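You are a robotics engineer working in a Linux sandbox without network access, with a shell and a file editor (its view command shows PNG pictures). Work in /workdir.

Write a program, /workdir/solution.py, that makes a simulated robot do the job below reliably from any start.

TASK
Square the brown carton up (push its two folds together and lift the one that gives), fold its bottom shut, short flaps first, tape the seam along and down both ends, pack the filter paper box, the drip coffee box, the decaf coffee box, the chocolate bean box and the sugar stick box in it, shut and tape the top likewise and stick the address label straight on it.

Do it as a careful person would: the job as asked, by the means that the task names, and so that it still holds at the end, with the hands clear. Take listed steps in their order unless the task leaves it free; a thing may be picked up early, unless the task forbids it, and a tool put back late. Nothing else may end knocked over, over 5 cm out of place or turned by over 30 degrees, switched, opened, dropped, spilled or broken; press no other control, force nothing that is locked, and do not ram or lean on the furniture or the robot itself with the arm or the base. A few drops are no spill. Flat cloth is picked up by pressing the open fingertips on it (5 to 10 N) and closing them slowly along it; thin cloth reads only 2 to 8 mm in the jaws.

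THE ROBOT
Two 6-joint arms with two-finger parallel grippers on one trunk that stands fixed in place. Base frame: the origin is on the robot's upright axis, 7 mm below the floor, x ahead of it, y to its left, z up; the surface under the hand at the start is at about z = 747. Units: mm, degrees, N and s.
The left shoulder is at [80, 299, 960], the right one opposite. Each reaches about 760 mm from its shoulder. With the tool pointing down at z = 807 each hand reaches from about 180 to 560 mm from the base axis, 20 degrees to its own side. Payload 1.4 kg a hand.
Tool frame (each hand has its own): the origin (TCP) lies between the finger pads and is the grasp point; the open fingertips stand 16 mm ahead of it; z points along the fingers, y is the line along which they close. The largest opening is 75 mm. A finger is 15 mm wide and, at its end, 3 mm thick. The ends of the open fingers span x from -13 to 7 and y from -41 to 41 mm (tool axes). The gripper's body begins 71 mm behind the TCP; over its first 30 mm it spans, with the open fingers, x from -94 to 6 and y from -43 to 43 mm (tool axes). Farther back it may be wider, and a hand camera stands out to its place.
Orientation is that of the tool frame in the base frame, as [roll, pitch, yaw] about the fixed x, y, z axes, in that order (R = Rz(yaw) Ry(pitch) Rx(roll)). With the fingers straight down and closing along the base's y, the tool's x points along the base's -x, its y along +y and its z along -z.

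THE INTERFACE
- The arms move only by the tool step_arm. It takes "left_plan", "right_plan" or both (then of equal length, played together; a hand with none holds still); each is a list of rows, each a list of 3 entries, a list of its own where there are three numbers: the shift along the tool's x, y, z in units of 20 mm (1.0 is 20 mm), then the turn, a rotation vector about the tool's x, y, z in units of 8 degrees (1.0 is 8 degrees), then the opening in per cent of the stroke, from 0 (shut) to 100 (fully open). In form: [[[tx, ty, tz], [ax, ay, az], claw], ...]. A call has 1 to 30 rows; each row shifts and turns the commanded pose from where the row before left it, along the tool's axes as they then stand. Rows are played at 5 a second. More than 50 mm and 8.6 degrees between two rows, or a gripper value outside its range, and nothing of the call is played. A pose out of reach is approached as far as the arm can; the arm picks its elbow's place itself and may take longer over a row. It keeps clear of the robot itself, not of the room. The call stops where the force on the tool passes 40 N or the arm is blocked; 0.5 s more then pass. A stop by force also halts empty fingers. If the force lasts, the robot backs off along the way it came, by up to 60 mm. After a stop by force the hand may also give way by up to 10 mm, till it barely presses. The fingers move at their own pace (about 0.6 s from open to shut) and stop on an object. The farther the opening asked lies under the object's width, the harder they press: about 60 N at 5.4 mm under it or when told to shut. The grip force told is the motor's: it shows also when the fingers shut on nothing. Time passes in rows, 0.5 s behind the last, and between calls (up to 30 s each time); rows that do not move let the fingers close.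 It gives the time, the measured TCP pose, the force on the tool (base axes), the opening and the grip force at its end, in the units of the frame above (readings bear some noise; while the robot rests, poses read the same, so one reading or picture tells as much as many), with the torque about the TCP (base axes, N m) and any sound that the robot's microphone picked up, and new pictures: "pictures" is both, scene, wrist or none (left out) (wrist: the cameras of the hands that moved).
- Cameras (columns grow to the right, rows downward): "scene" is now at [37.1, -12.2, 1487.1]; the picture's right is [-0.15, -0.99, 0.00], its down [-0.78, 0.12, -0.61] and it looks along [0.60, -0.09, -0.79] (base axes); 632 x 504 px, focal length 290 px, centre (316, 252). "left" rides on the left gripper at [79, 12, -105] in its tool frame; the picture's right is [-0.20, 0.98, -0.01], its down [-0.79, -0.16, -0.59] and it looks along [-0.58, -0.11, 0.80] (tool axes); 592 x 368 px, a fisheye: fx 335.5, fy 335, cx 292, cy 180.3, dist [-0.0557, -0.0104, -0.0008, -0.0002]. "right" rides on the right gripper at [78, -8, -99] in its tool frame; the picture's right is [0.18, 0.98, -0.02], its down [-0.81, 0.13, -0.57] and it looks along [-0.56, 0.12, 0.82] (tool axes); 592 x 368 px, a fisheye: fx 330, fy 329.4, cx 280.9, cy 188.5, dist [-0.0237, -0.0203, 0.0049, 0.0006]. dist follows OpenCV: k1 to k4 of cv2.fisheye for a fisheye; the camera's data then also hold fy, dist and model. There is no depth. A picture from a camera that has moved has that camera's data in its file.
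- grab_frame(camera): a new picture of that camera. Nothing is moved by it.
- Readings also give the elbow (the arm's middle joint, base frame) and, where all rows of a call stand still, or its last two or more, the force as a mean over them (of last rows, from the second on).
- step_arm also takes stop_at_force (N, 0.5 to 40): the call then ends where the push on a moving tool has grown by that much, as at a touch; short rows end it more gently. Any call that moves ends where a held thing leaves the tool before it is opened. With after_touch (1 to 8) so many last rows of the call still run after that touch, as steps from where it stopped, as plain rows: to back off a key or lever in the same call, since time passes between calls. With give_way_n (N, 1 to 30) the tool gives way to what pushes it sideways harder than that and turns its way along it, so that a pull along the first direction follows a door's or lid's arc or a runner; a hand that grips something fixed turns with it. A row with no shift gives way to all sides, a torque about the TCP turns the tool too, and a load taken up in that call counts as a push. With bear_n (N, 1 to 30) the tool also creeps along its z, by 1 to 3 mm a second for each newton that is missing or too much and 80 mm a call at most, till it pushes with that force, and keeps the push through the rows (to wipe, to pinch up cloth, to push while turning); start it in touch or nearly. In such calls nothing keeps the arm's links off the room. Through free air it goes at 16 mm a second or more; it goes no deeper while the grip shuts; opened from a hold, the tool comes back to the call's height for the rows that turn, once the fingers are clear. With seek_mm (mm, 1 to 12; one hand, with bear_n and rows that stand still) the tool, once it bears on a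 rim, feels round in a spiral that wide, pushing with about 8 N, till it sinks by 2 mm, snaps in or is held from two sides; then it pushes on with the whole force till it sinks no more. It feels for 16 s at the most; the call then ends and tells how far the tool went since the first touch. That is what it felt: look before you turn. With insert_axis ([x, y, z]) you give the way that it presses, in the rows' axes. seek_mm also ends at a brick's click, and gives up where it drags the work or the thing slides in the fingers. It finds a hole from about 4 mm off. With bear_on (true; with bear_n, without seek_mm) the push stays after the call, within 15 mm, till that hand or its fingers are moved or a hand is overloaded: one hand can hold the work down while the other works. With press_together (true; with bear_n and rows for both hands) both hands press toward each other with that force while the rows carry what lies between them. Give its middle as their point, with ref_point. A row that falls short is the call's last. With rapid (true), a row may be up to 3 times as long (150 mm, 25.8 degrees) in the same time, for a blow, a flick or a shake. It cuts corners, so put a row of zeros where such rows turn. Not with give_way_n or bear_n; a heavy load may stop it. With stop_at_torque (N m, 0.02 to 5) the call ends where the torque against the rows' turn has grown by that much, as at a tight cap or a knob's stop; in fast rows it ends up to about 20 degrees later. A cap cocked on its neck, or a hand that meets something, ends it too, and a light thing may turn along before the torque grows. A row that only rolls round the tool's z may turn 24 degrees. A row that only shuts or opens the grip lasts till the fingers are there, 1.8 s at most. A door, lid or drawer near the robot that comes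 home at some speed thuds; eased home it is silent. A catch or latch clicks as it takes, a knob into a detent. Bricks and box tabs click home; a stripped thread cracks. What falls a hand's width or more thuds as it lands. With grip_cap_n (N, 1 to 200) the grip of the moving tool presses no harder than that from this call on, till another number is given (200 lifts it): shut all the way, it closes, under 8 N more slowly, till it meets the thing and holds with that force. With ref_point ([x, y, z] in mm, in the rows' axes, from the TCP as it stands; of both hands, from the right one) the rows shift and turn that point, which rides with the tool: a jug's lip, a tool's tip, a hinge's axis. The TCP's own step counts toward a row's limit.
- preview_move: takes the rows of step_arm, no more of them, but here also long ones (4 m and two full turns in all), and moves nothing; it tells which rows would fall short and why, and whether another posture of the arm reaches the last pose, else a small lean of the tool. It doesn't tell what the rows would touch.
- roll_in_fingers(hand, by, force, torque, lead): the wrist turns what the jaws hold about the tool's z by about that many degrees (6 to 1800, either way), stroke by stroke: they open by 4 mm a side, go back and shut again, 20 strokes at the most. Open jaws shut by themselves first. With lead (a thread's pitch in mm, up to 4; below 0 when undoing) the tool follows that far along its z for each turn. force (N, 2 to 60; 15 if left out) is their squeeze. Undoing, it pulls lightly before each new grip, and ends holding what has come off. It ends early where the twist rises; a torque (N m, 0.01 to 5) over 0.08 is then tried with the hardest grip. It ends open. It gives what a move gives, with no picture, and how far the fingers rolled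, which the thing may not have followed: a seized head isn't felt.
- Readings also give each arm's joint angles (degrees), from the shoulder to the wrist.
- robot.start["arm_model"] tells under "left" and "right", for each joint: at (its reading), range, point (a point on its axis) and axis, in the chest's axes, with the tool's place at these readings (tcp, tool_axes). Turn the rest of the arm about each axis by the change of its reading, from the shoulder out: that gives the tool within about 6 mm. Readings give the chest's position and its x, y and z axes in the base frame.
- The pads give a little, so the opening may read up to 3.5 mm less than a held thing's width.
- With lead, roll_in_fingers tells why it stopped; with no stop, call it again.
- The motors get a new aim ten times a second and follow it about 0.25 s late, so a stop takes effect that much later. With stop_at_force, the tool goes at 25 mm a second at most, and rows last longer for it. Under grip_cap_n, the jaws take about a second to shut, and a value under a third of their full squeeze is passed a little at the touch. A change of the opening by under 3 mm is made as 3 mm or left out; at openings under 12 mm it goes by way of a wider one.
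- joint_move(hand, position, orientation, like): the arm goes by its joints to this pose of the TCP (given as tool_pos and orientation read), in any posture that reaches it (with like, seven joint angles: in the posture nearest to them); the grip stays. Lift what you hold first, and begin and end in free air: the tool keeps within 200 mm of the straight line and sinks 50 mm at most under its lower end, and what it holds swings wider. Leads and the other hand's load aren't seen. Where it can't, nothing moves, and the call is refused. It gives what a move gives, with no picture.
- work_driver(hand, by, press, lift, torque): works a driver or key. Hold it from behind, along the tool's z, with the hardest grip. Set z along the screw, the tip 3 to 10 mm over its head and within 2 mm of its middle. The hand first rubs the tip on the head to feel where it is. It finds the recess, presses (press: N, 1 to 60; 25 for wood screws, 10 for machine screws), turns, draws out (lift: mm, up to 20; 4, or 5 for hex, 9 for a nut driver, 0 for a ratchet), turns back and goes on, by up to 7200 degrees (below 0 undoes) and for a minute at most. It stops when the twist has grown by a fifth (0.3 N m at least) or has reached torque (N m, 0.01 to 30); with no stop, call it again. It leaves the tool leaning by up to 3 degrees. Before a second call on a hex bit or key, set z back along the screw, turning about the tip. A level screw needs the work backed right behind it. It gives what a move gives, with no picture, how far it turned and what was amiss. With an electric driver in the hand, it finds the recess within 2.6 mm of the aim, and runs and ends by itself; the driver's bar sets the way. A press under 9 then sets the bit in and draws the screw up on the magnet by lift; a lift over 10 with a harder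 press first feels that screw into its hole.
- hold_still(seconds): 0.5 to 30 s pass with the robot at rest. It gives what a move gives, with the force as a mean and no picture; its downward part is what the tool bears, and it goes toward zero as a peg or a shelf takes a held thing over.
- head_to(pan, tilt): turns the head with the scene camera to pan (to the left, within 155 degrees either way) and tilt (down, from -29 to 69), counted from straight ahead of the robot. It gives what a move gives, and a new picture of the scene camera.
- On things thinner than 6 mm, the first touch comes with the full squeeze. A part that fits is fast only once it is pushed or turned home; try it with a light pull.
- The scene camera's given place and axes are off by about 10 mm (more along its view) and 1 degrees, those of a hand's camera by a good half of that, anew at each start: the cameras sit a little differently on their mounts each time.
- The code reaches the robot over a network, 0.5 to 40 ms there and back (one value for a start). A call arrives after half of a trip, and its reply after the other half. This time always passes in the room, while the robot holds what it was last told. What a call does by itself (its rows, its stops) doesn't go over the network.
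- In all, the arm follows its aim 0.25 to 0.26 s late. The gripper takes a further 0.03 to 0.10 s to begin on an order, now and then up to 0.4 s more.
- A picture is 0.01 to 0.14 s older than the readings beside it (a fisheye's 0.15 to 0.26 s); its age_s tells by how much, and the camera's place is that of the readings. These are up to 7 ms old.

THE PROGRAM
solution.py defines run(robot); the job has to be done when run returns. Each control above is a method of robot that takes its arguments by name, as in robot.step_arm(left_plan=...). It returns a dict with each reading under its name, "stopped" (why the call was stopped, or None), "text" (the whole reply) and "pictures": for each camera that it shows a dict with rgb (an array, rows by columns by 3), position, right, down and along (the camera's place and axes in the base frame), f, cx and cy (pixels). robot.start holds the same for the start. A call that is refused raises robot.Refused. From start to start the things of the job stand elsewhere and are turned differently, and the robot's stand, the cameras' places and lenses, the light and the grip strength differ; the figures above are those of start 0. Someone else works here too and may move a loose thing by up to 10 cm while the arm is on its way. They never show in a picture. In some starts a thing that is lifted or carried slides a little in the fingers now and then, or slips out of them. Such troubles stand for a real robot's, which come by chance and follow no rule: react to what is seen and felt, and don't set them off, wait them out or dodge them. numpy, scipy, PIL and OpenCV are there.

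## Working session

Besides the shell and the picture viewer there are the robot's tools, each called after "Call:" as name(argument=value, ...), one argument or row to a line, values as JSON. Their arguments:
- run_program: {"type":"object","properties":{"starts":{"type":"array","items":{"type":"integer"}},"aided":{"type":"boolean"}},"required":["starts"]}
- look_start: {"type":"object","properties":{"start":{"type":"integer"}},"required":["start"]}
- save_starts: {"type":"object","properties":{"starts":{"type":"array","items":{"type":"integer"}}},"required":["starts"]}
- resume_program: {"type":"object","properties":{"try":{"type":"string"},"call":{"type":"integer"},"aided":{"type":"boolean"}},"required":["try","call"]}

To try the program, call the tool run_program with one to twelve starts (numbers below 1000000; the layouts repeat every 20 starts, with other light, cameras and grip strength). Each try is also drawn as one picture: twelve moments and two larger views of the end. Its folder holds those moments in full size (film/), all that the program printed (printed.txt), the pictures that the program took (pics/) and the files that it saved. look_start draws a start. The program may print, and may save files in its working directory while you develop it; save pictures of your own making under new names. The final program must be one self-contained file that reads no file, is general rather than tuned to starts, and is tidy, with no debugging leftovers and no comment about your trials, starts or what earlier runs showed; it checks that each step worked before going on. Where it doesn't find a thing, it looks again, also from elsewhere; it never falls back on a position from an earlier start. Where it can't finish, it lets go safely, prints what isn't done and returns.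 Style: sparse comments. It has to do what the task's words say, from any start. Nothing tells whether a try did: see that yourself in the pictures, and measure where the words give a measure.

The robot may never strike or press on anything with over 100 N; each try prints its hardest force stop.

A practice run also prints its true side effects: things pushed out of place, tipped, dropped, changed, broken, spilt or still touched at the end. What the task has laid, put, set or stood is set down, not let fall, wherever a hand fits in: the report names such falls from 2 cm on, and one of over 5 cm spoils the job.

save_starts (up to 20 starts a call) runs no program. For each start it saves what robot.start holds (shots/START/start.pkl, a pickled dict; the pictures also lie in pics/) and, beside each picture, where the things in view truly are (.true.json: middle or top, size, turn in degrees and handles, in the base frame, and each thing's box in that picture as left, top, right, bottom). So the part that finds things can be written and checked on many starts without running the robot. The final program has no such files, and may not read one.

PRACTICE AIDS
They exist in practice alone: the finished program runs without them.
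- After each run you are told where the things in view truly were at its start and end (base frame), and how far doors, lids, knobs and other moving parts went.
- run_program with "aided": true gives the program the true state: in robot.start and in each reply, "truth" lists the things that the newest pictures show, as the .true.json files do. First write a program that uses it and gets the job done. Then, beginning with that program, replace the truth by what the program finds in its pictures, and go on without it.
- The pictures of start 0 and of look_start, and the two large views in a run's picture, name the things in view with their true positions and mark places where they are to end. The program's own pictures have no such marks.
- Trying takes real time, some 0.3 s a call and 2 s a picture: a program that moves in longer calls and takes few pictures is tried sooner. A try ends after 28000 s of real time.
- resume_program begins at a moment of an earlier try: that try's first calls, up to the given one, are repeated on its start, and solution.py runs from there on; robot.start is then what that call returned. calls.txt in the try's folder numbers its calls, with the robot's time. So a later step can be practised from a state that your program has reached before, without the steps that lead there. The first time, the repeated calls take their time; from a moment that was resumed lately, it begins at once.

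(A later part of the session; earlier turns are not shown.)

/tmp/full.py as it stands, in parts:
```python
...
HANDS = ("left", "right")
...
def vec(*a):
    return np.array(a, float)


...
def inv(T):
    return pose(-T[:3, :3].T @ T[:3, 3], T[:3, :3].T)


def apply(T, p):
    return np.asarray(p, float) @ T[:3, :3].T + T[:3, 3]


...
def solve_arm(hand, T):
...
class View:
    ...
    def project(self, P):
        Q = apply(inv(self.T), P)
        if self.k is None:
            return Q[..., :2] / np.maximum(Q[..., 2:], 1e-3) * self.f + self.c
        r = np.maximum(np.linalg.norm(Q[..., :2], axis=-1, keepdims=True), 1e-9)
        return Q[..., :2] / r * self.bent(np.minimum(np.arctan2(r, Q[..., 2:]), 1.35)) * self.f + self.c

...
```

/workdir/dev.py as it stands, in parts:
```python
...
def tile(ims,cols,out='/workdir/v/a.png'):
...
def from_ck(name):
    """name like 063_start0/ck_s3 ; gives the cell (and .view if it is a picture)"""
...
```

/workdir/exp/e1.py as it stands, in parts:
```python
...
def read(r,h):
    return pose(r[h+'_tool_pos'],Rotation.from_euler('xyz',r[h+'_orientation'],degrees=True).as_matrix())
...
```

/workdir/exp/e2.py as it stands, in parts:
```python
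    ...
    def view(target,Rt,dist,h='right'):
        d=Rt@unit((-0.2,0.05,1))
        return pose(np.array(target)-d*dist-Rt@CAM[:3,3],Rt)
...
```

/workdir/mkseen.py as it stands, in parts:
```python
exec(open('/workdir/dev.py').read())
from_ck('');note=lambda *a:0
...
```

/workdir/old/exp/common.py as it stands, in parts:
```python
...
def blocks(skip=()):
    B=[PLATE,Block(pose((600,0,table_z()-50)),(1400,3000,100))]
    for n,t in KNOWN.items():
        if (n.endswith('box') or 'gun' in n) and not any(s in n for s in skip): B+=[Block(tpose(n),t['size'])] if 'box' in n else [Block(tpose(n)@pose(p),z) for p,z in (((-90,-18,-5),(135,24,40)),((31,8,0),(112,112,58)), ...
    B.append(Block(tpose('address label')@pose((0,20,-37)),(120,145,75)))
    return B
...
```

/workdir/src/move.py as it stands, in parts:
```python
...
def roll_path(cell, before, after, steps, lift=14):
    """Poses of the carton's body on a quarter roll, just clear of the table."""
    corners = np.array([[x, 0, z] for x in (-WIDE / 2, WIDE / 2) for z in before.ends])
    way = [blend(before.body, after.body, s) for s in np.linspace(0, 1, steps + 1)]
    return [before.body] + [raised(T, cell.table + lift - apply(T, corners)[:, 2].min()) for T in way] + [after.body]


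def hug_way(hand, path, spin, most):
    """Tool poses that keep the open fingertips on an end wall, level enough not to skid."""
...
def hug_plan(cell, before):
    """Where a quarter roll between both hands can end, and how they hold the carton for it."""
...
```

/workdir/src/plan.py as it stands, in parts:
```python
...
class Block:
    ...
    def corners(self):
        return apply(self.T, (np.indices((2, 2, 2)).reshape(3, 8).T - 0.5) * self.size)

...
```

Call:
run_program(
  starts=[1,2,8,12],
  aided=true,
)

```text
start 1: the program ran to its end; ended at 540 s after 243 calls; force stops 0; side effects: none; picture: runs/067_start1/film.png
truly, at the start (base frame, mm): brown carton middle [354.0, 103.0, 742.0], turned -84.0 degrees; filter paper box middle [308.0, 304.0, 754.0], turned 111.0 degrees; brown carton inside top [310.0, 98.0, 818.0], turned -84.0 degrees; drip coffee box middle [225.0, 457.0, 760.0], turned -135.0 degrees; decaf coffee box middle [415.0, 260.0, 760.0], turned 167.0 degrees; chocolate bean box middle [363.0, 435.0, 757.0], turned 42.0 degrees; sugar stick box middle [210.0, 302.0, 755.0], turned -25.0 degrees; address label middle [371.0, -383.0, 815.0], turned -84.0 degrees; brown carton back bottom flap middle [281.0, -55.0, 751.0], turned to 0.0 degrees (shut 90.0, open 0.0); brown carton front bottom flap middle [266.0, 94.0, 742.0], turned to 0.0 degrees (shut 90.0, open 0.0); brown carton left bottom flap middle [266.0, 129.0, 748.0], turned to 0.0 degrees (shut 90.0, open 0.0); brown carton back wall middle [369.0, -46.0, 751.0], turned to 178.0 degrees (shut 90.0, open 0.0); brown carton left wall middle [351.0, 138.0, 748.0], turned to 2.0 degrees (shut 90.0, open 0.0); brown carton back top flap middle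 [458.0, -38.0, 751.0], turned to 0.0 degrees (shut 90.0, open 0.0); brown carton front top flap middle [443.0, 112.0, 742.0], turned to 0.0 degrees (shut 90.0, open 0.0); brown carton left top flap middle [435.0, 146.0, 748.0], turned to 0.0 degrees (shut 90.0, open 0.0)
truly, at the end (base frame, mm): brown carton middle [421.0, 64.0, 866.0], turned 21.0 degrees; brown carton inside top [393.0, 136.0, 911.0], turned 21.0 degrees; address label middle [371.0, -383.0, 815.0], turned -84.0 degrees; label feeder middle [404.0, -380.0, 777.0], turned -84.0 degrees; roast sample tin middle [402.0, -721.0, 771.0], turned -84.0 degrees; brown carton back bottom flap middle [472.0, 208.0, 955.0], turned to 0.7 degrees (shut 90.0, open 0.0); brown carton left bottom flap middle [341.0, 97.0, 951.0], turned to -1.5 degrees (shut 90.0, open 0.0); brown carton back wall middle [471.0, 208.0, 866.0], turned to 131.5 degrees (shut 90.0, open 0.0); red tape gun middle [430.0, -232.0, 769.0], turned 4.0 degrees; brown carton left wall middle [342.0, 97.0, 866.0], turned to 48.5 degrees (shut 90.0, open 0.0)
truly, parts that move: brown carton back bottom flap turns from 90 (shut) to 0 (open) degrees: 0 at the start, -1.1 to 0.7 on the way, 0.7 at the end; brown carton front bottom flap turns from 90 (shut) to 0 (open) degrees: 0 at the start, -0.5 to 1.2 on the way, 0.3 at the end; brown carton left bottom flap turns from 90 (shut) to 0 (open) degrees: 0 at the start, -1.5 to 2.8 on the way, -1.5 at the end; brown carton back wall turns from 90 (shut) to 0 (open) degrees: 178 at the start, 45 to 178 on the way, 131.5 at the end; brown carton left wall turns from 90 (shut) to 0 (open) degrees: 2 at the start, 2 to 104 on the way, 48.5 at the end; brown carton back top flap turns from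 90 (shut) to 0 (open) degrees: 0 at the start, -1 to 5.3 on the way, -1 at the end; brown carton front top flap turns from 90 (shut) to 0 (open) degrees: 0 at the start, -3.1 to 1.3 on the way, 1.3 at the end; brown carton left top flap turns from 90 (shut) to 0 (open) degrees: 0 at the start, -0.5 to 0 on the way, -0.5 at the end
The right arm keeps its last aim: it found no way there; nothing moved
Trouble: stopped in row 20 (left hand): the arm was blocked (hand on the other arm); the commanded pose is now the measured one.
Trouble: the carton is not where it was.
Trouble: the left hand cannot get at the carton's end.
Trouble: the left hand cannot get at the carton's end.

start 2: the program ran to its end; ended at 1196 s after 592 calls; force stops 0; side effects: none; picture: runs/067_start2/film.png
truly, at the start (base frame, mm): brown carton middle [474.0, 69.0, 732.0], turned -86.0 degrees; filter paper box middle [576.0, 374.0, 744.0], turned -96.0 degrees; brown carton inside top [429.0, 66.0, 809.0], turned -86.0 degrees; drip coffee box middle [398.0, 393.0, 750.0], turned 10.0 degrees; decaf coffee box middle [638.0, 207.0, 750.0], turned 67.0 degrees; chocolate bean box middle [309.0, 209.0, 747.0], turned 112.0 degrees; sugar stick box middle [455.0, 257.0, 745.0], turned 112.0 degrees; address label middle [472.0, -417.0, 805.0], turned -86.0 degrees; brown carton back bottom flap middle [394.0, -86.0, 741.0], turned to 0.0 degrees (shut 90.0, open 0.0); brown carton left bottom flap middle [387.0, 98.0, 739.0], turned to 0.0 degrees (shut 90.0, open 0.0); brown carton front bottom flap middle [385.0, 63.0, 732.0], turned to 0.0 degrees (shut 90.0, open 0.0); brown carton left wall middle [471.0, 104.0, 739.0], turned to 2.0 degrees (shut 90.0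, open 0.0); brown carton back wall middle [483.0, -81.0, 741.0], turned to 178.0 degrees (shut 90.0, open 0.0); brown carton left top flap middle [556.0, 109.0, 739.0], turned to 0.0 degrees (shut 90.0, open 0.0); brown carton front top flap middle [562.0, 74.0, 732.0], turned to 0.0 degrees (shut 90.0, open 0.0); brown carton back top flap middle [571.0, -76.0, 741.0], turned to 0.0 degrees (shut 90.0, open 0.0)
truly, at the end (base frame, mm): brown carton middle [564.0, 133.0, 783.0], turned -88.0 degrees; filter paper box middle [486.0, 182.0, 752.0], turned -87.0 degrees; decaf coffee box middle [649.0, 202.0, 750.0], turned 60.0 degrees; chocolate bean box middle [338.0, 485.0, 747.0], turned -78.0 degrees; sugar stick box middle [487.0, 483.0, 745.0], turned 130.0 degrees; address label middle [472.0, -417.0, 805.0], turned -86.0 degrees; label feeder middle [504.0, -415.0, 768.0], turned -86.0 degrees; brown carton left top flap middle [483.0, 239.0, 868.0], turned to -0.3 degrees (shut 90.0, open 0.0); brown carton left wall middle [484.0, 239.0, 783.0], turned to 87.4 degrees (shut 90.0, open 0.0); brown carton back top flap middle [410.0, 121.0, 872.0], turned to -1.2 degrees (shut 90.0, open 0.0); roast sample tin middle [489.0, -756.0, 761.0], turned -86.0 degrees
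truly, parts that move: brown carton back bottom flap turns from 90 (shut) to 0 (open) degrees: 0 at the start, 0 to 90.6 on the way, 90.4 at the end; brown carton left bottom flap turns from 90 (shut) to 0 (open) degrees: 0 at the start, 0 to 167.9 on the way, 90.6 at the end; brown carton front bottom flap turns from 90 (shut) to 0 (open) degrees: 0 at the start, 0 to 90.6 on the way, 90.3 at the end; brown carton left wall turns from 90 (shut) to 0 (open) degrees: 2 at the start, 2 to 135 on the way, 87.4 at the end; brown carton back wall turns from 90 (shut) to 0 (open) degrees: 178 at the start, 45 to 178 on the way, 92.6 at the end; brown carton left top flap turns from 90 (shut) to 0 (open) degrees: 0 at the start, -0.3 to 0.5 on the way, -0.3 at the end; brown carton front top flap turns from 90 (shut) to 0 (open) degrees: 0 at the start, -0.3 to 2 on the way, 0.7 at the end; brown carton back top flap turns from 90 (shut) to 0 (open) degrees: 0 at the start, -3.4 to 2 on the way, -1.2 at the end
Trouble: the tape gun's roller has lost its way on the carton.
Trouble: the decaf coffee box is not where it was.
Trouble: the left hand missed the decaf coffee box.
Trouble: the decaf coffee box is nowhere to be seen.
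Trouble: the decaf coffee box is nowhere to be seen.
Trouble: the decaf coffee box is nowhere to be seen.
Trouble: the decaf coffee box is nowhere to be seen.

start 8: the program ran to its end; ended at 276 s after 135 calls; force stops 1, the hardest at 40 N; side effects: none; picture: runs/067_start8/film.png
truly, at the start (base frame, mm): filter paper box middle [658.0, 33.0, 748.0], turned 79.0 degrees; brown carton inside top [457.0, 193.0, 813.0], turned -115.0 degrees; drip coffee box middle [444.0, 505.0, 754.0], turned -165.0 degrees; decaf coffee box middle [719.0, 417.0, 754.0], turned -49.0 degrees; chocolate bean box middle [692.0, 243.0, 751.0], turned 107.0 degrees; sugar stick box middle [383.0, 409.0, 749.0], turned 69.0 degrees; address label middle [369.0, -383.0, 810.0], turned -115.0 degrees; label feeder middle [399.0, -397.0, 772.0], turned -115.0 degrees; red tape gun middle [465.0, -218.0, 763.0], turned -16.0 degrees; slate coaster middle [482.0, 817.0, 738.0], turned -3.0 degrees; roast sample tin middle [423.0, -702.0, 765.0], turned -92.0 degrees; riser knob middle [513.0, -701.0, 743.0], turned -92.0 degrees; size sign middle [593.0, 793.0, 769.0], turned -115.0 degrees; brown carton right top flap middle [497.0, -29.0, 739.0], turned to -0.0 degrees (shut 90.0, open 0.0)
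truly, at the end (base frame, mm): filter paper box middle [685.0, -18.0, 748.0], turned 106.0 degrees; chocolate bean box middle [692.0, 243.0, 751.0], turned 107.0 degrees; address label middle [369.0, -383.0, 810.0], turned -115.0 degrees; label feeder middle [399.0, -397.0, 772.0], turned -115.0 degrees; roast sample tin middle [423.0, -702.0, 765.0], turned -92.0 degrees; roast sample tin middle [421.0, -777.0, 765.0], turned -92.0 degrees; red tape gun middle [465.0, -218.0, 763.0], turned -16.0 degrees; riser knob middle [513.0, -701.0, 743.0], turned -92.0 degrees
truly, parts that move: brown carton right top flap turns from 90 (shut) to 0 (open) degrees: -0 at the start, -0 to -0 on the way, -0 at the end; brown carton left bottom flap turns from 90 (shut) to 0 (open) degrees: 0 at the start, 0 to 0 on the way, 0 at the end; brown carton front bottom flap turns from 90 (shut) to 0 (open) degrees: 0 at the start, 0 to 0 on the way, 0 at the end; brown carton left wall turns from 90 (shut) to 0 (open) degrees: 2 at the start, 2 to 2 on the way, 2 at the end; brown carton back bottom flap turns from 90 (shut) to 0 (open) degrees: 0 at the start, 0 to 0 on the way, 0 at the end; brown carton right bottom flap turns from 90 (shut) to 0 (open) degrees: -0 at the start, -0 to -0 on the way, -0 at the end; brown carton back wall turns from 90 (shut) to 0 (open) degrees: 178 at the start, 178 to 178 on the way, 178 at the end; brown carton left top flap turns from 90 (shut) to 0 (open) degrees: 0 at the start, 0 to 0 on the way, 0 at the end
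Trouble: the filter paper box is not where it was.
Trouble: the filter paper box is not where it was.
Trouble: the filter paper box is not where it was.
Trouble: stopped in row 7 (left hand): the force on the tool passed its limit at 40 N (the readings are from after the stop); the commanded pose is now the measured one.

start 12: the program ran to its end; ended at 873 s after 397 calls; force stops 0; side effects: none; picture: runs/067_start12/film.png
truly, at the start (base frame, mm): brown carton middle [280.0, 79.0, 743.0], turned -79.0 degrees; filter paper box middle [360.0, 432.0, 756.0], turned 28.0 degrees; brown carton inside top [236.0, 70.0, 820.0], turned -79.0 degrees; drip coffee box middle [377.0, 313.0, 762.0], turned -94.0 degrees; decaf coffee box middle [479.0, 166.0, 762.0], turned 111.0 degrees; chocolate bean box middle [286.0, 245.0, 759.0], turned -6.0 degrees; sugar stick box middle [581.0, 259.0, 757.0], turned -60.0 degrees; address label middle [305.0, -480.0, 817.0], turned -111.0 degrees; brown carton back wall middle [310.0, -68.0, 753.0], turned to 178.0 degrees (shut 90.0, open 0.0); brown carton back bottom flap middle [223.0, -86.0, 753.0], turned to 0.0 degrees (shut 90.0, open 0.0); brown carton back top flap middle [397.0, -51.0, 753.0], turned to 0.0 degrees (shut 90.0, open 0.0); brown carton front bottom flap middle [193.0, 61.0, 743.0], turned to 0.0 degrees (shut 90.0, open 0.0); brown carton left top flap middle [356.0, 130.0, 750.0], turned to 0.0 degrees (shut 90.0, open 0.0); brown carton left wall middle [273.0, 113.0, 750.0], turned to 2.0 degrees (shut 90.0, open 0.0); brown carton left bottom flap middle [190.0, 96.0, 750.0], turned to 0.0 degrees (shut 90.0, open 0.0); brown carton front top flap middle [367.0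, 96.0, 743.0], turned to 0.0 degrees (shut 90.0, open 0.0)
truly, at the end (base frame, mm): address label middle [305.0, -480.0, 817.0], turned -111.0 degrees; label feeder middle [336.0, -492.0, 779.0], turned -111.0 degrees; red tape gun middle [383.0, -292.0, 771.0], turned -14.0 degrees; roast sample tin middle [292.0, -781.0, 773.0], turned -94.0 degrees; riser knob middle [382.0, -783.0, 751.0], turned -94.0 degrees; roast sample tin middle [287.0, -856.0, 773.0], turned -94.0 degrees
truly, parts that move: brown carton back wall turns from 90 (shut) to 0 (open) degrees: 178 at the start, 45 to 178 on the way, 92.6 at the end; brown carton back bottom flap turns from 90 (shut) to 0 (open) degrees: 0 at the start, 0 to 90.6 on the way, 90.5 at the end; brown carton back top flap turns from 90 (shut) to 0 (open) degrees: 0 at the start, -3.7 to 1.5 on the way, 0.6 at the end; brown carton front bottom flap turns from 90 (shut) to 0 (open) degrees: 0 at the start, -0.7 to 90.6 on the way, 90.5 at the end; brown carton left top flap turns from 90 (shut) to 0 (open) degrees: 0 at the start, 0 to 0 on the way, -0 at the end; brown carton left wall turns from 90 (shut) to 0 (open) degrees: 2 at the start, 2 to 135 on the way, 87.4 at the end; brown carton left bottom flap turns from 90 (shut) to 0 (open) degrees: 0 at the start, 0 to 167.4 on the way, 98.9 at the end; brown carton front top flap turns from 90 (shut) to 0 (open) degrees: 0 at the start, -0.1 to 4.8 on the way, 0.1 at the end
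Trouble: the decaf coffee box is not where it was.
Trouble: an arm fell short of its goal.
Trouble: an arm fell short of its goal.
Trouble: an arm fell short of its goal.
Trouble: an arm fell short of its goal.
```

```bash
cd /workdir && cat > lg <<'E'
#!/bin/bash
# lg run start [fromstep] [tostep] ; T=1 shows tape lines
f=/workdir/runs/$1_start$2/log.txt; [ $1 = d ] && f=/tmp/dry_start$2/log.txt
awk -v a=${3:-1} -v b=${4:-99} '/^STEP/{s=$2} s>=a&&s<=b' $f | { [ -n "$T" ] && cat || grep -v '^>'; } | grep -vE '^(flap |  fist|calib|\{.left)' | sed -E 's/ +/ /g; s/\[ /[/g; s/ \]/]/g; s/\. / /g; s/\.\]/]/g; s/-0([] ])/0\1/g; s/ (coffee|paper|bean|stick) box//g; s/; the commanded pose is now the measured one//; s/<genexpr>:[0-9]+ //; s/ tilt (0|90) *$//' | cut -c1-${W:-150}
E
chmod +x lg; for s in 1 8; do echo == $s; ./lg 067 $s; done
```

```text
== 1
STEP 1 make room call 55 t 72 05:19 cpu 10
shift sugar left 8 [8.9 -22.5 -1 -5.4 1 1.2 443.1 545.8 -49.3]
 hover 0.0 0.56
 sugar [0 -1 -4] 1 tilt 2 
 sugar [-4 -3 0] 0
shift filter left 32 [17.9 6 1 11.4 -1 0 540 430 -100]
 hover 0.0 0.92
 filte [1 -2 -5] 0 tilt 1 
 filte [-3 -4 0] 1
shift decaf left 16 [-22.6 36.4 -0.5 -4.2 -1 0 575.8 548.5 -25]
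 hover 0.01 0.59
 decaf [-1 2 0] 2 tilt 3 
 decaf [0 4 0] 2
left []
STEP 2 square the carton call 106 t 180 05:21 cpu 31
dragged t=196 l[396 182 765] e[-5 -1 -2] F[-2 -2 8] o41 r[427 -34 768] e[-4 -2 0] F[-3 -2 6] o40 C[397 148 742] y-82 t0 bw=178 
square 14 [-58 0 10 2 -35 15 43 0]
open t=224 l[371 258 758] e[-6 -5 3] F[-4 23 0] o0 r[428 -103 782] e[0 8 0] F[3 -23 2] o0 C[398 145 742] y-82 t0 bw=168 
90 t=229 l[381 202 758] e[-4 -4 0] F[0 1 -2] o0 r[411 -8 902] e[0 12 -1] F[0 -2 2] o0 C[407 83 745] y-82 t2 bw=80 
over t=241 r[392 87 854] e[-2 2 -2] F[0 -2 4] o0 C[404 100 742] y-82 t0 bw=45 
STEP 3 turn its bottom up call 136 t 252 05:22 cpu 37
carton@137 0 [406 93] 7 off [2 7] -1 shear 2 [0 0] err [2 -4] -1
hug [406 93] 7 13
carton@148 1 [431 92] 6 off [4 -5] 0 shear 1 [1 4] err [4 -1] -1
carton@149 1 [431 91] 6 off [0 0] 0 shear 1 [1 4] err [4 -1] -1
slid t=304 l[463 263 865] e[1 -1 3] F[-1 4 2] o0 r[456 5 861] e[1 -1 -1] F[0 -6 1] o0 C[384 146 866] y-91 t90 bw=97 
carton@161 1 [465 133] -1 off [3 -2] 1 shear 5 [3 1] err [4 -9] 0
STEP 4 fold the bottom call 163 t 318 05:24 cpu 46
carton@164 1 [465 132] -1 off [0 0] 1 shear 6 [3 1] err [4 -10] 0
short t=344 l[454 256 868] e[-9 24 -8] F[0 0 0] o0 r[475 32 916] e[16 0 40] F[-2 -1 9] o0 C[380 157 867] y-30 t92 bw=172 
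carton@184 1 [424 116] 1 off [-40 -17] 2 shear 0 [90 -15] err [38 -112] -77
 !call 185 stopped in row 20 (left hand): the arm was blocked (hand on the other arm); the commanded 
TROUBLE stopped in row 20 (left hand): the arm was blocked (hand on the other arm) shut_flaps:2334 fold_flaps:1726 travel:830 move:380
 tight 23 free_hands:2362 rest:836 travel:830
carton@198 1 [403 120] -1 off [-21 5] -2 shear 0 [90 -6] err [-13 103] 80
TROUBLE the carton is not where it was shut_flaps:2333 to_bench:1533 slide_carton:1381 confirm_carton:1261
carton@216 1 [403 119] -2 off [1 -1] -1 shear 0 [90 -20] err [-44 121] 67
slid t=500 l[468 257 908] e[6 -7 45] F[-2 0 1] o0 r[451 21 877] e[-7 15 14] F[-1 -1 1] o0 C[421 64 866] y21 t90 bw=132 
carton@234 1 [471 127] -72 off [10 -8] -70 shear 0 [90 24] err [25 136] -3
TROUBLE the left hand cannot get at the carton's end shut_flaps:2333 to_bench:1533 slide_carton:1373 slide_grip:1366
carton@241 1 [474 127] -72 off [1 3] 0 shear 0 [90 36] err [28 136] -3
TROUBLE the left hand cannot get at the carton's end shut_flaps:2333 to_bench:1533 slide_carton:1373 slide_grip:1366
GAVE UP
== 8
STEP 1 make room call 55 t 71 05:19 cpu 9
shift filter None -1 None
shift chocolate None -1 None
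shift decaf None -1 None
fetch filter -104 -35 [1 -24.3 75.5 -3.5 37.9 18] [646 -15] 115
 hover 0.06 0.61
 filte [10 -23 0] -27
shift filter None -1 None
shift chocolate None -1 None
shift decaf None -1 None
fetch filter -94 -40 [1 -24.5 69.9 -35 53.3 -143.1] [670 47] -59
 hover 0.13 0.94
TROUBLE the filter is not where it was make_room:2302 clear_boxes:2121 fetch_box:2100
shift filter None -1 None
shift chocolate None -1 None
shift decaf None -1 None
fetch filter -94 -40 [1 -24.5 69.9 -35 53.3 -143.1] [670 47] -60
 hover 0.13 0.94
 filte [-9 32 0] -25
shift filter None -1 None
shift chocolate None -1 None
shift decaf None -1 None
fetch filter -102 -54 [2.2 -30 98.1 -0.3 39.4 75.7] [664 -17] -65
 hover 0.12 0.95
TROUBLE the filter is not where it was make_room:2302 clear_boxes:2121 fetch_box:2100
shift filter None -1 None
shift chocolate None -1 None
shift decaf None -1 None
fetch filter -103 -53 [2.3 -30 96.2 -23.3 45.5 45.9] [664 -15] -64
 hover 0.14 0.9
 filte [11 18 0] -10
shift filter None -1 None
shift chocolate None -1 None
shift decaf None -1 None
fetch filter -107 -41 [2 -27.6 57.3 -10.3 55.5 93.9] [652 -8] -47
 hover 0.1 0.89
TROUBLE the filter is not where it was make_room:2302 clear_boxes:2121 fetch_box:2100
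shift filter None -1 None
shift chocolate None -1 None
shift decaf None -1 None
fetch filter -107 -39 [1.9 7.3 95.1 -17.8 57.6 80.9] [625 -54] -34
 hover 0.26 0.95
 !call 131 stopped in row 7 (left hand): the force on the tool passed its limit at 40 N (the readings
TROUBLE stopped in row 7 (left hand): the force on the tool passed its limit at 40 N (the readings are from after the stop) make_room:2302 clear_boxes
GAVE UP
```

```bash
cd /workdir && cat > vw.py <<'E'
# vw.py run_startS n1 n2 ... [z=zoom] [c=x,y,z] [s=w,h] [cols=] : checkpoint views with known blocks drawn
exec(open('/workdir/dev.py').read())
run=sys.argv[1];kw=dict(a.split('=') for a in sys.argv[2:] if '=' in a);ns=[int(a) for a in sys.argv[2:] if '=' not in a]
L=sorted(int(f.split('_v')[1][:-4]) for f in glob.glob(f'/workdir/runs/{run}/ck_v*.pkl'))
if not ns: print(*['%d%s'%(n,{'scene':''}.get(k:=from_ck(f'{run}/ck_v{n}').view.camera,k[0])) for n in L if n>=int(kw.get('from',0))])
ims=[]
for n in ns:
    n=min(L,key=lambda m:abs(m-n));c=from_ck(f'{run}/ck_v{n}');v=c.view;W=np.array(eval(kw.get('s','400,300')))
    z=float(kw.get('z',1.6)) if v.camera=='scene' else W[0]/592
    P=v.project(vec(*eval(kw.get('c','470,150,800')))) if v.camera=='scene' else vec(296,184)
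    if v.camera!='scene': z=-z
    A=np.array([[z,0,W[0]/2-z*P[0]],[0,z,W[1]/2-z*P[1]]])
    im=cv2.warpAffine((255*(v.rgb/255.)**0.75).astype(np.uint8),A,tuple(W),flags=cv2.INTER_CUBIC)
    if kw.get('draw','1')=='1':
        parts=[b.corners() for k,g in c.blocks.items() if k not in('trunk','table','carton') for b in g]+(c.carton.parts()[:1] if c.carton else [b.corners() for b in c.blocks.get('carton',[])])
        for p in parts:
            if apply(inv(v.T),p)[:,2].min()>20: cv2.polylines(im,[cv2.convexHull((v.project(p)*z+A[:,2]).round().astype(np.int32))],True,(0,255,0))
    cv2.putText(im,str(n),(3,12),0,.4,(255,255,0));ims.append(im)
if ims: tile(ims,int(kw.get('cols',3)))
E
python3 vw.py 067_start8; for s in 2 12; do echo == $s; ./lg 067 $s 3 | grep -v hover; done
```

```text
55 56 57 58 59 60 65l 69 75l 78 79 80 81 82 88l 92 97l 100 101 102 103 104 109l 113 118l 121 122 123 124 125 130l
== 2
STEP 3 turn its bottom up call 122 t 216 05:22 cpu 30
carton@123 0 [408 101] 7 off [0 18] -2 shear 5 [0 0] err [-1 -1] -1
hug [408 101] 7 18
carton@133 1 [432 101] 7 off [3 -3] 0 shear -1 [4 7] err [3 0] -1
carton@134 1 [432 100] 7 off [0 0] 0 shear -1 [4 7] err [3 0] -1
slid t=268 l[461 263 854] e[-1 -1 -1] F[-1 2 0] o0 r[456 6 854] e[-1 0 0] F[1 -5 0] o0 C[383 139 857] y-92 t90 bw=90 
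carton@146 1 [463 135] -3 off [1 0] -1 shear -2 [6 8] err [4 1] -1
STEP 4 fold the bottom call 148 t 282 05:23 cpu 39
carton@149 1 [463 135] -3 off [0 0] 0 shear -2 [6 8] err [4 1] -1
short t=308 l[457 233 867] e[-8 -1 -1] F[0 -5 2] o0 r[450 35 867] e[-6 -1 -1] F[-2 3 0] o0 C[384 138 857] y-91 t90 bw=91 lbf=168 rbf=167 
carton@162 1 [464 129] 1 off [1 -6] 4 shear 0 [90 6] err [2 -4] 2
long t=348 l[504 134 926] e[19 -3 3] F[1 1 3] o0 r[432 105 911] e[-1 -3 -7] F[-1 -1 6] o60 C[348 125 857] y-84 t90 bbf=32 btf=-3 bw=93 fbf=91 lbf=100 
STEP 5 tape the bottom call 172 t 363 05:24 cpu 45
carton@173 1 [383 121] 0 off [-81 -7] -1 shear 0 [90 55] err [6 -3] 0
steady 15 70 [2.2 -31.5 -76.3 37.2 37.5 30.3]
slid t=384 l[462 262 855] e[0 -2 1] F[0 2 0] o0 r[458 6 853] e[1 0 -1] F[-2 -5 2] o0 C[381 139 857] y-91 t90 bw=93 fbf=51 lbf=100 rbf=100 
carton@187 1 [466 130] 0 off [4 -5] 2 shear 0 [90 55] err [7 -5] 1
 held [2.2 -2.4 1.1 -1.1 -1.1 -1.5] 0.87
 held [0.2 -0.4 2 -1.9 0.3 -2.2] 0.93
steady 46 95 [7 -28.4 -42.8 36.6 29.7 -6.1]
TROUBLE the tape gun's roller has lost its way on the carton tape_seam:2341 run_tape:1900 lay:1838 lead:1831
 !call 234 heard: snap
 held [-5.4 0.7 -1.2 -1.8 1.4 0.2] 0.88
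 held [8.6 -2.5 -1.8 -1.9 -1.1 -3] 0.86
carton@264 1 [484 34] -13 off [18 -96] -14 shear 0 [90 90] err [3 -5] 0
steady 34 75 [3.4 -55.9 -73.3 18.6 40.9 7]
slid t=551 l[459 263 853] e[-3 -1 -1] F[1 5 -1] o0 r[459 7 852] e[2 1 -2] F[-1 -4 1] o0 C[381 140 857] y-90 t90 bbf=36 bw=93 fbf=51 lbf=100 rbf=99 
carton@278 1 [460 135] -1 off [-2 0] 1 shear 0 [90 90] err [3 -2] -1
 held [1.3 -1.4 0.7 -1.3 -1.3 -1.1] 0.87
 held [6.5 -0.9 2.4 -1.8 0.5 -2.6] 0.93
steady 49 100 [8.7 -53.5 -4.1 74.4 40.1 15.7]
14
wall t=692 l[455 -210 854] e[1 0 3] F[-2 0 -2] o22 r[402 124 919] e[-1 2 -3] F[0 -1 16] o0 C[378 140 857] y-89 t90 bbf=90 bw=93 fbf=90 lbf=100 rbf=99 
 !call 355 heard: snap
 held [-4 0.2 -0.3 -2.3 1.1 0.5] 0.9
 held [-0.1 -1.4 -1.4 -1.1 0.2 -2] 0.86
STEP 6 turn it top up call 384 t 758 05:32 cpu 66
carton@385 1 [454 139] 0 off [-6 3] 1 shear 0 [90 90] err [-1 -4] -1
hug [454 139] 0 1
hug [430 65] 4 18
slid t=777 l[414 192 854] e[-3 -1 -1] F[0 6 -1] o0 r[445 -63 856] e[6 1 3] F[1 -5 0] o0 C[357 60 857] y-84 t90 bbf=90 fbf=90 lbf=100 rbf=99 
carton@397 1 [434 61] 4 off [3 -4] 0 shear 0 [90 90] err [0 -4] -2
hug [434 61] 4 21
carton@408 2 [476 62] 6 off [2 -3] 1 shear 0 [0 0] err [0 -2] 0 tilt 180
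stand right 8 [13.7 67.8 21]
carton@422 3 [475 57] -2 off [95 -5] -2 shear 0 [5 -28] err [4 -5] 2
shift decaf None -1 None
fetch decaf -15 -2 [1.1 27.6 16 -8.1 9.7 100.7] [637 203] 55
TROUBLE the decaf is not where it was turn_top_up:2322 clear_boxes:2121 fetch_box:2100
carton@431 3 [475 56] -4 off [0 -1] -2 shear 0 [4 9] err [4 -6] 0
shift decaf left 9 [-25.9 5.6 1 -12 -0.9 0.5 296.4 384 108.7]
TROUBLE the left hand missed the decaf turn_top_up:2322 clear_boxes:2121 shift_box:2045
carton@443 3 [474 53] -4 off [-1 -3] 0 shear 0 [4 10] err [4 -6] 0
left []
STEP 7 pack the boxes call 444 t 905 05:34 cpu 102
carton@445 3 [474 53] -4 off [0 0] 0 shear 0 [4 9] err [4 -6] 0
slid t=924 l[460 264 817] e[-2 0 0] F[-2 4 1] o0 r[461 8 818] e[5 3 2] F[1 -6 2] o0 C[535 139 783] y-92 t90 bw=93 fbf=90 lbf=97 rbf=97 
carton@457 3 [463 137] 0 off [1 2] 2 shear 0 [6 10] err [5 -3] 2
pack filter 6 [11.6 -16.2] -2
shift filter left 24 [-25.2 -3.1 0.5 -5.6 -1 -1.4 560.6 348 112.9]
 filte [7 3 -8] 1 tilt 1 
 filte [-7 1 -2] 0
pack filter 6 [39 -8.3] 6
 filte [2 -1 -2] 1
in t=1003 l[460 148 769] e[-2 -2 3] F[0 1 0] o54 C[536 140 783] y-92 t90 bbf=90 bw=93 fbf=90 lbf=93 rbf=97 
 filte [-2 57 22] 89 tilt 3 
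carton@496 3 [464 138] -1 off [0 1] -1 shear 0 [8 10] err [5 -2] 1
pack drip 9 [14.7 40.8] 9
 drip [1 1 -3] -2 tilt 1 
in t=1046 l[480 64 774] e[3 -4 8] F[0 0 0] o51 C[536 139 783] y-92 t90 bbf=90 bw=93 fbf=90 lbf=93 rbf=95 
 drip [10 -59 30] 89 tilt 5 
shove 3 [28.2 9.8 -0.8]
 drip [44 -68 26] -87
carton@521 3 [492 123] 3 off [28 -14] 4 shear 0 [4 7] err [4 -4] 1
TROUBLE the decaf is nowhere to be seen pack_boxes:2329 pack_box:2146 see_boxes:1321
carton@539 3 [492 124] 3 off [0 0] 0 shear 0 [5 8] err [5 -4] 1
TROUBLE the decaf is nowhere to be seen pack_boxes:2329 pack_box:2146 see_boxes:1321
carton@557 3 [492 124] 3 off [0 0] 0 shear 0 [5 8] err [5 -4] 1
TROUBLE the decaf is nowhere to be seen pack_boxes:2329 pack_box:2146 see_boxes:1321
carton@575 3 [493 124] 4 off [1 0] 1 shear 0 [5 8] err [6 -4] 2
TROUBLE the decaf is nowhere to be seen pack_boxes:2329 pack_box:2146 see_boxes:1321
GAVE UP
== 12
STEP 3 turn its bottom up call 160 t 297 05:24 cpu 57
carton@161 0 [405 83] 6 off [-2 13] -2 shear 1 [0 0] err [125 7] -5
hug [405 83] 6 16
carton@171 0 [295 76] 6 off [-130 6] -1 shear 14 [0 0] err [15 0] -5
hug [295 76] 6 12
carton@182 1 [325 77] 6 off [9 -3] 0 shear 1 [4 7] err [4 0] 0
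carton@183 1 [324 76] 6 off [0 0] 0 shear 1 [4 7] err [3 0] 0
slid t=385 l[463 262 865] e[1 -2 0] F[-2 3 0] o0 r[456 6 863] e[-1 0 -1] F[-1 -5 0] o0 C[383 139 868] y-92 t90 bw=91 
carton@196 1 [464 136] -3 off [2 1] -1 shear -2 [6 8] err [3 3] -1
STEP 4 fold the bottom call 198 t 402 05:25 cpu 70
carton@199 1 [464 136] -3 off [0 0] 0 shear -2 [7 8] err [3 3] -1
short t=428 l[461 233 877] e[-5 -3 -2] F[-1 -6 3] o0 r[452 36 877] e[-3 -1 -2] F[-2 3 0] o0 C[385 138 868] y-92 t90 bw=91 rbf=167 
carton@212 1 [464 130] -1 off [0 -6] 2 shear 0 [90 5] err [1 -3] 1
long t=470 l[500 133 939] e[15 -5 8] F[0 -1 6] o0 r[434 111 931] e[1 1 2] F[-1 -2 7] o60 C[378 130 868] y-86 t90 bbf=77 btf=-4 bw=93 fbf=91 ftf=5 rbf=
STEP 5 tape the bottom call 222 t 487 05:27 cpu 80
carton@223 1 [460 128] 3 off [-4 -2] 4 shear 0 [90 55] err [2 -4] -1
steady 36 80 [4.5 -34.3 -17.8 60.4 41.4 19.4]
slid t=508 l[462 262 862] e[3 -1 -3] F[-2 4 0] o0 r[459 6 865] e[2 0 1] F[0 -5 0] o0 C[388 139 868] y-91 t90 bw=93 fbf=53 lbf=100 rbf=100 
carton@237 1 [464 131] 1 off [3 -4] 3 shear 0 [90 55] err [1 -4] 2
steady 45 95 [7.4 18.8 -35.8 20.4 38.9 -11.8]
 held [0.2 -1.4 -2 -1.2 -1 -0.3] 0.85
 held [2.3 -1.9 1.9 -2.9 0.5 -2.1] 0.94
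steady 48 100 [8.4 -32.6 -1.3 62.1 38.7 4.2]
12
wall t=662 l[470 -207 866] e[4 0 3] F[-2 -1 -2] o22 r[427 118 930] e[0 -3 -2] F[0 0 13] o0 C[386 140 868] y-90 t90 bbf=90 bw=93 fbf=90 lbf=100 rbf=100
 !call 329 heard: snap
 held [-0.8 -0.3 0.4 0.3 0.7 0.5] 0.94
 held [2.7 -1.9 -2 0.3 0 -1.6] 0.84
STEP 6 turn it top up call 358 t 726 05:32 cpu 92
carton@359 1 [465 135] 1 off [0 4] 0 shear 0 [90 90] err [1 -4] 1
hug [465 135] 1 1
hug [430 65] 4 17
slid t=745 l[414 190 862] e[0 -2 -3] F[1 6 -1] o0 r[436 -66 868] e[-1 -2 4] F[2 -3 1] o0 C[353 61 868] y-87 t90 bbf=90 fbf=90 lbf=100 rbf=100 
carton@371 1 [430 59] 2 off [0 -6] -2 shear 0 [90 90] err [0 -3] -1
hug [430 59] 2 14
carton@381 2 [473 55] 1 off [3 -6] -1 shear 0 [0 0] err [0 -1] -1 tilt 180
stand right 3 [26.2 73.1 21]
 !call 382 right hand out of reach, : row 18 (row 18: the arm would meet the robot's body; short by 16.0 mm and 3.0 degrees)
TROUBLE an arm fell short of its goal turn_top_up:2321 roll_carton:1519 stand_carton:1490 travel:830
carton@385 2 [473 55] 2 off [0 0] 0 shear 0 [0 0] err [0 -1] 0 tilt 180
stand right 4 [26.3 73 21]
 !call 386 right hand out of reach, : row 13 (row 13: the arm would meet the robot's body; short by 10.0 mm and 1.0 degrees)
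TROUBLE an arm fell short of its goal turn_top_up:2321 roll_carton:1519 stand_carton:1490 travel:830
carton@389 2 [473 55] 2 off [0 0] 0 shear 0 [0 0] err [0 -1] 0 tilt 180
stand right 4 [26.3 73 21]
 !call 390 right hand out of reach, : row 13 (row 13: the arm would meet the robot's body; short by 9.0 mm and 1.0 degrees)
TROUBLE an arm fell short of its goal turn_top_up:2321 roll_carton:1519 stand_carton:1490 travel:830
carton@393 2 [474 55] 1 off [1 0] 0 shear 0 [0 0] err [1 -1] -1 tilt 180
stand right 4 [26.2 73.1 21]
 !call 394 right hand out of reach, : row 13 (row 13: the arm would meet the robot's body; short by 8.0 mm and 1.0 degrees)
TROUBLE an arm fell short of its goal turn_top_up:2321 roll_carton:1519 stand_carton:1490 travel:830
GAVE UP
```

```bash
cd /workdir && ./lg 067 12 1 2 | grep -v hover; T=1 ./lg 067 2 5 5 | grep -E '^>|TROU' | cut -c3-50 | tr '\n' '|' | cut -c1-2600; python3 vw.py 067_start12 from=120; python3 vw.py 067_start12 146 161 165 171 c=380,100,780 cols=4 s=320,260
```

```text
STEP 1 make room call 55 t 71 05:19 cpu 10
shift chocolate left 18 [1.7 -4.6 -0.6 5.2 -1 0 540 430 -75]
 choco [3 0 -2] -1 tilt 1 
 choco [1 1 0] 0
shift drip left 14 [-24.1 19.8 -0.6 2.4 -1 -0.4 447.2 380 21.6]
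 drip [1 -2 -1] -2 tilt 1 
 drip [5 -1 0] -3
shift decaf left 14 [22.5 41.7 0 -3.9 -1 3.5 249.5 447.5 84.5]
TROUBLE the decaf is not where it was make_room:2302 clear_boxes:2121 shift_box:2045
shift decaf left 14 [25.6 -13.6 -0.4 -5.3 -0.9 2.3 245.6 402.2 86.3]
 decaf [1 1 -2] 0 tilt 2 
 decaf [-4 -2 0] 1
shift sugar left 10 [24 10.2 -0.2 12 0.3 0.7 446.7 478.5 -69.7]
 sugar [0 -1 -3] -1 tilt 9 
 sugar [1 2 0] 0
left []
STEP 2 square the carton call 130 t 223 05:22 cpu 52
dragged t=241 l[444 146 767] e[-4 -3 -2] F[-4 -1 8] o40 r[434 -74 770] e[-2 -2 0] F[-3 -2 9] o40 bw=178 
square 14 [-35 0 10 -1 -34 15 40 0]
open t=268 l[385 219 759] e[1 -4 3] F[-4 24 0] o0 r[434 -143 785] e[-3 8 0] F[4 -23 2] o0 bw=167 
90 t=274 l[387 186 758] e[-2 -3 -2] F[-1 2 -1] o0 r[416 -24 904] e[-1 12 -2] F[0 -1 1] o0 bw=82 
over t=286 r[394 74 852] e[-5 4 -7] F[-1 -3 1] o0 bw=45 
-134 -48 2 2 2 d 0.0 0.0 0.0 f 0 p 0 r 0|-126 -48 5 3 4 d 0.0 0.0 0.0 f 0 p 4.5 r 1|-126 -48 1 3 3 d 0.0 0.0 0.0 f 5 p 4.5 r 1|-126 -30 4 0 3 d 0.0 0.0 0.0 f 6 p 4.5 r 2|-126 -30 0 0 3 d 0.0 0.0 0.0 f 10 p 4.5 r 2|-126 -14 0 1 4 d 0.0 0.0 0.0 f 10 p 4.5 r 3|-128 -5 0 1 5 d 0.0 0.0 0.0 f 0 p 0 r 3|-126 20 3 2 2 d 0.0 0.0 0.0 f 0 p 0 r 3|-102 20 -10 -3 0 d 0.0 0.0 0.0 f 0 p 0 r 3|-102 20 -9 -3 0 d 0.5 0.3 -0.3 f 0 p 0 r 3|-102 20 -9 -3 0 d 1.0 0.8 -0.7 f 0 p 0 r 3|-102 20 -8 -2 0 d 1.4 1.4 -1.1 f 0 p 0 r 3|-102 20 -8 -2 0 d 1.8 1.8 -1.5 f 0 p 0 r 3|-102 20 -8 -2 0 d 2.2 2.2 -1.8 f 0 p 0 r 3|-102 12 -15 -20 -24 d 2.6 2.5 -2.0 f 0 p -7.5 r |OUBLE the tape gun's roller has lost its way on |-134 -48 2 1 3 d 0.0 0.0 0.0 f 0 p 0 r 0|-126 -48 9 2 4 d 0.0 0.0 0.0 f 0 p 4.5 r 1|-126 -48 1 3 3 d 0.0 0.0 0.0 f 9 p 4.5 r 1|-126 -30 0 1 3 d 0.0 0.0 0.0 f 10 p 4.5 r 2|-126 -14 0 1 3 d 0.0 0.0 0.0 f 10 p 4.5 r 3|-128 -5 1 2 6 d 0.0 0.0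 0.0 f 0 p 0 r 3|-126 20 4 1 2 d 0.0 0.0 0.0 f 0 p 0 r 3|-102 20 5 0 1 d 0.0 0.0 0.0 f 0 p 0 r 3|-102 12 1 -4 -4 d 0.0 0.0 0.0 f 0 p -7.5 r 4|-102 12 1 -1 0 d 0.0 0.0 0.0 f -4 p -7.5 r 4|-80 12 -18 -4 1 d 0.0 0.0 0.0 f -5 p -7.5 r 4|-80 12 -17 -4 0 d 1.1 -0.2 0.0 f -4 p -7.5 r 4|-80 12 1 -2 1 d 2.1 -0.3 0.0 f -4 p -7.5 r 5|-55 12 12 2 0 d 2.1 -0.3 0.0 f -4 p -7.5 r 6|-55 12 12 1 0 d 1.3 0.0 0.0 f -3 p -7.5 r 6|-55 12 11 1 0 d 0.5 0.5 0.0 f -3 p -7.5 r 6|-55 12 9 2 0 d -0.2 0.9 0.0 f -3 p -7.5 r 6|-55 12 7 2 0 d -0.8 1.2 0.0 f -3 p -7.5 r 6|-45 12 -1 0 0 d -0.8 1.2 0.0 f -3 p -7.5 r 6|-15 12 -11 -4 0 d -0.8 1.2 0.0 f -4 p -7.5 r 7|-15 12 -10 -3 0 d -0.3 1.3 0.0 f -4 p -7.5 r 7|-15 12 -5 -1 0 d 0.3 1.4 0.0 f -4 p -7.5 r 7|20 12 1 1 0 d 0.3 1.4 0.0 f -3 p -7.5 r 8|30 12 2 2 -1 d 0.3 1.4 0.0 f -4 p -7.5 r 9|65 12 6 4 0 d 0.3 1.4 0.0 f -4 p -7.5 r 10|92 12 4 4 0 d 0.3 1.4 0.0 f -4 p -7.5 r 11|92 20 8 6 1 d 0.3 1.4 0.0 f 0 p 0 r 11|100 20 5 8 5 d 0.3 1.4 0.0 f 0 p 0 r 11|100 20 3 3 5 d 0.0 0.6 -0.4 f 0 p 0 r 11|132 16 3 2 1 d 0.0 0.6 -0.4 f 0 p 0 r 11|132 -12 3 2 2 d 0.0 0.6 -0.4 f 0 p 0 r 11|126 -14 -3 -3 -5 d 0.0 0.6 -0.4 f 0 p -4.5 r 12|126 -14 0 -1 -6 d 0.0 0.6 -0.4 f -3 p -4.5 r 12|126 -32 0 0 0 d 0.0 0.6 -0.4 f -3 p -4.5 r 13|126 -50 0 0 -1 d 0.0 0.6 -0.4 f -2 p -4.5 r 14|132 -45 3 2 0 d 0.0 0.6 -0.4 f 0 p 0 r 14|
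130 131 134 140 143 161 164 171 175 182 183 186 196 199 202 212 223 227 237 238 240r 251l 252 261r 262 266 336r 337 345l 346 359 362 371 374 381 385 389 393
```

View /workdir/v/a.png

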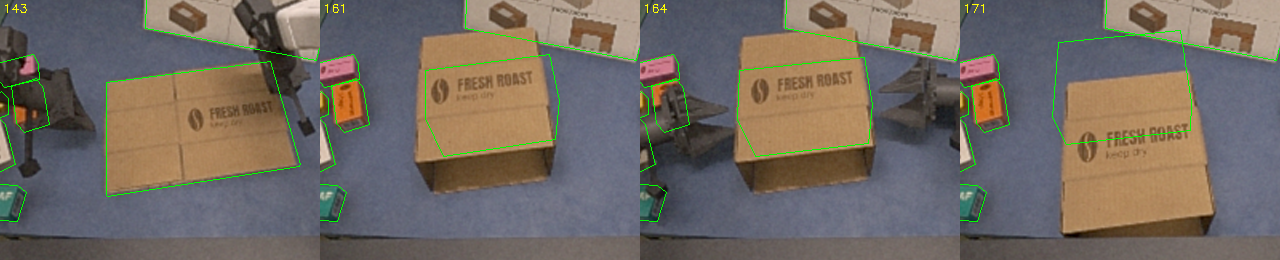

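```bash
cd /workdir
cat > /tmp/a.py <<'E'
exec(open('/workdir/dev.py').read())
vnote=lambda *a:0
for ck in ('12/ck_v164','12/ck_v175','12/ck_v374','2/ck_v126','1/ck_v140'):
    if not os.path.exists(f'runs/067_start{ck}.pkl'): print('no',ck);continue
    c=from_ck('067_start'+ck)
    val,(after,grips)=hug_plan(c,c.carton);path=roll_path(c,c.carton,after,12)
    for h in HANDS:
        W=hug_way(h,path,*grips[h]);print(h,grips[h].round(),(100*np.array([T[2,2] for T in W[1::2]])).round(),apply(inv(path[0])@W[0],vec(0,0,16)).round(),solve_arm(h,W[0])[0].round(),solve_arm(h,W[8])[0].round(),solve_arm(h,W[-1])[0].round())
E
python3 /tmp/a.py | head -40; sed -n 164,168p runs/067_start12/calls.txt; ls runs/067_start12/film
```

```text
hug [405.  83.] 6 16
left [163. -21.] [-11. -19. -23. -23. -23. -23. -23.] [-36. 116. -19.] [-17.  43. 147. -66.  12.  73.] [-15.  36. 108.  51.  14.  54.] [-14.  56.  90.  76.  18.  65.]
right [206. -16.] [-12. -18. -23. -23. -23. -23. -23.] [ -36. -115.  -19.] [ 13.  52. 125. -68.  22.  97.] [ 12.  41. 102.   7.  16. 110.] [ 11.  60.  76.  51.  13. 110.]
hug [295.  76.] 6 12
left [137. -30.] [-23. -23. -23. -23. -23. -23. -23.] [-39. 116. -13.] [-24.  30. 150.  16.  14.  26.] [-20.  31. 126.  72.  20.  46.] [-18.  48. 113.  80.  28.  71.]
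right [48. 24.] [-23. -23. -23. -23. -23. -23. -23.] [ -43. -114.  -14.] [ 27.  18. 166. -70.  36. -62.] [ 18.  14. 122.  10.  16. -43.] [ 17.  51.  79.  69.  14. -58.]
hug [430.  59.] 2 14
left [259. -23.] [ -7. -17. -23. -23. -23. -23. -23.] [ 52. 116.  -9.] [-13.  42. 148. -79.  13.  80.] [-10.  36. 107.  45.  13.  55.] [-9. 63. 78. 76. 17. 64.]
right [108. -25.] [-13. -23. -23. -23. -23. -23. -23.] [  49. -116.   -9.] [ 11.  43. 142. -80.  33.  95.] [  9.  35. 115.  -8.  17. 111.] [  8.  58.  87.  31.  13. 114.]
hug [408. 101.] 7 18
left [163. -18.] [ -9. -17. -23. -23. -23. -23. -23.] [-36. 116. -19.] [-20.  43. 143. -48.   8.  59.] [-17.  39. 108.  55.  14.  48.] [-17.  58.  91.  77.  19.  62.]
right [31. 24.] [-21. -23. -23. -23. -23. -23. -23.] [ -39. -115.  -20.] [ 26.  34. 149. -74.  41. -75.] [ 18.  29. 104.   7.  18. -53.] [ 16.  62.  56.  60.  13. -54.]
no 1/ck_v140
164 306.9 s grab_frame
165 309.3 s step_arm
166 313.1 s step_arm
167 316.6 s step_arm
168 318.1 s step_arm
00_0s.png
01_66s.png
02_139s.png
03_250s.png
04_326s.png
05_402s.png
06_521s.png
07_574s.png
08_689s.png
09_745s.png
10_807s.png
11_873s.png
```

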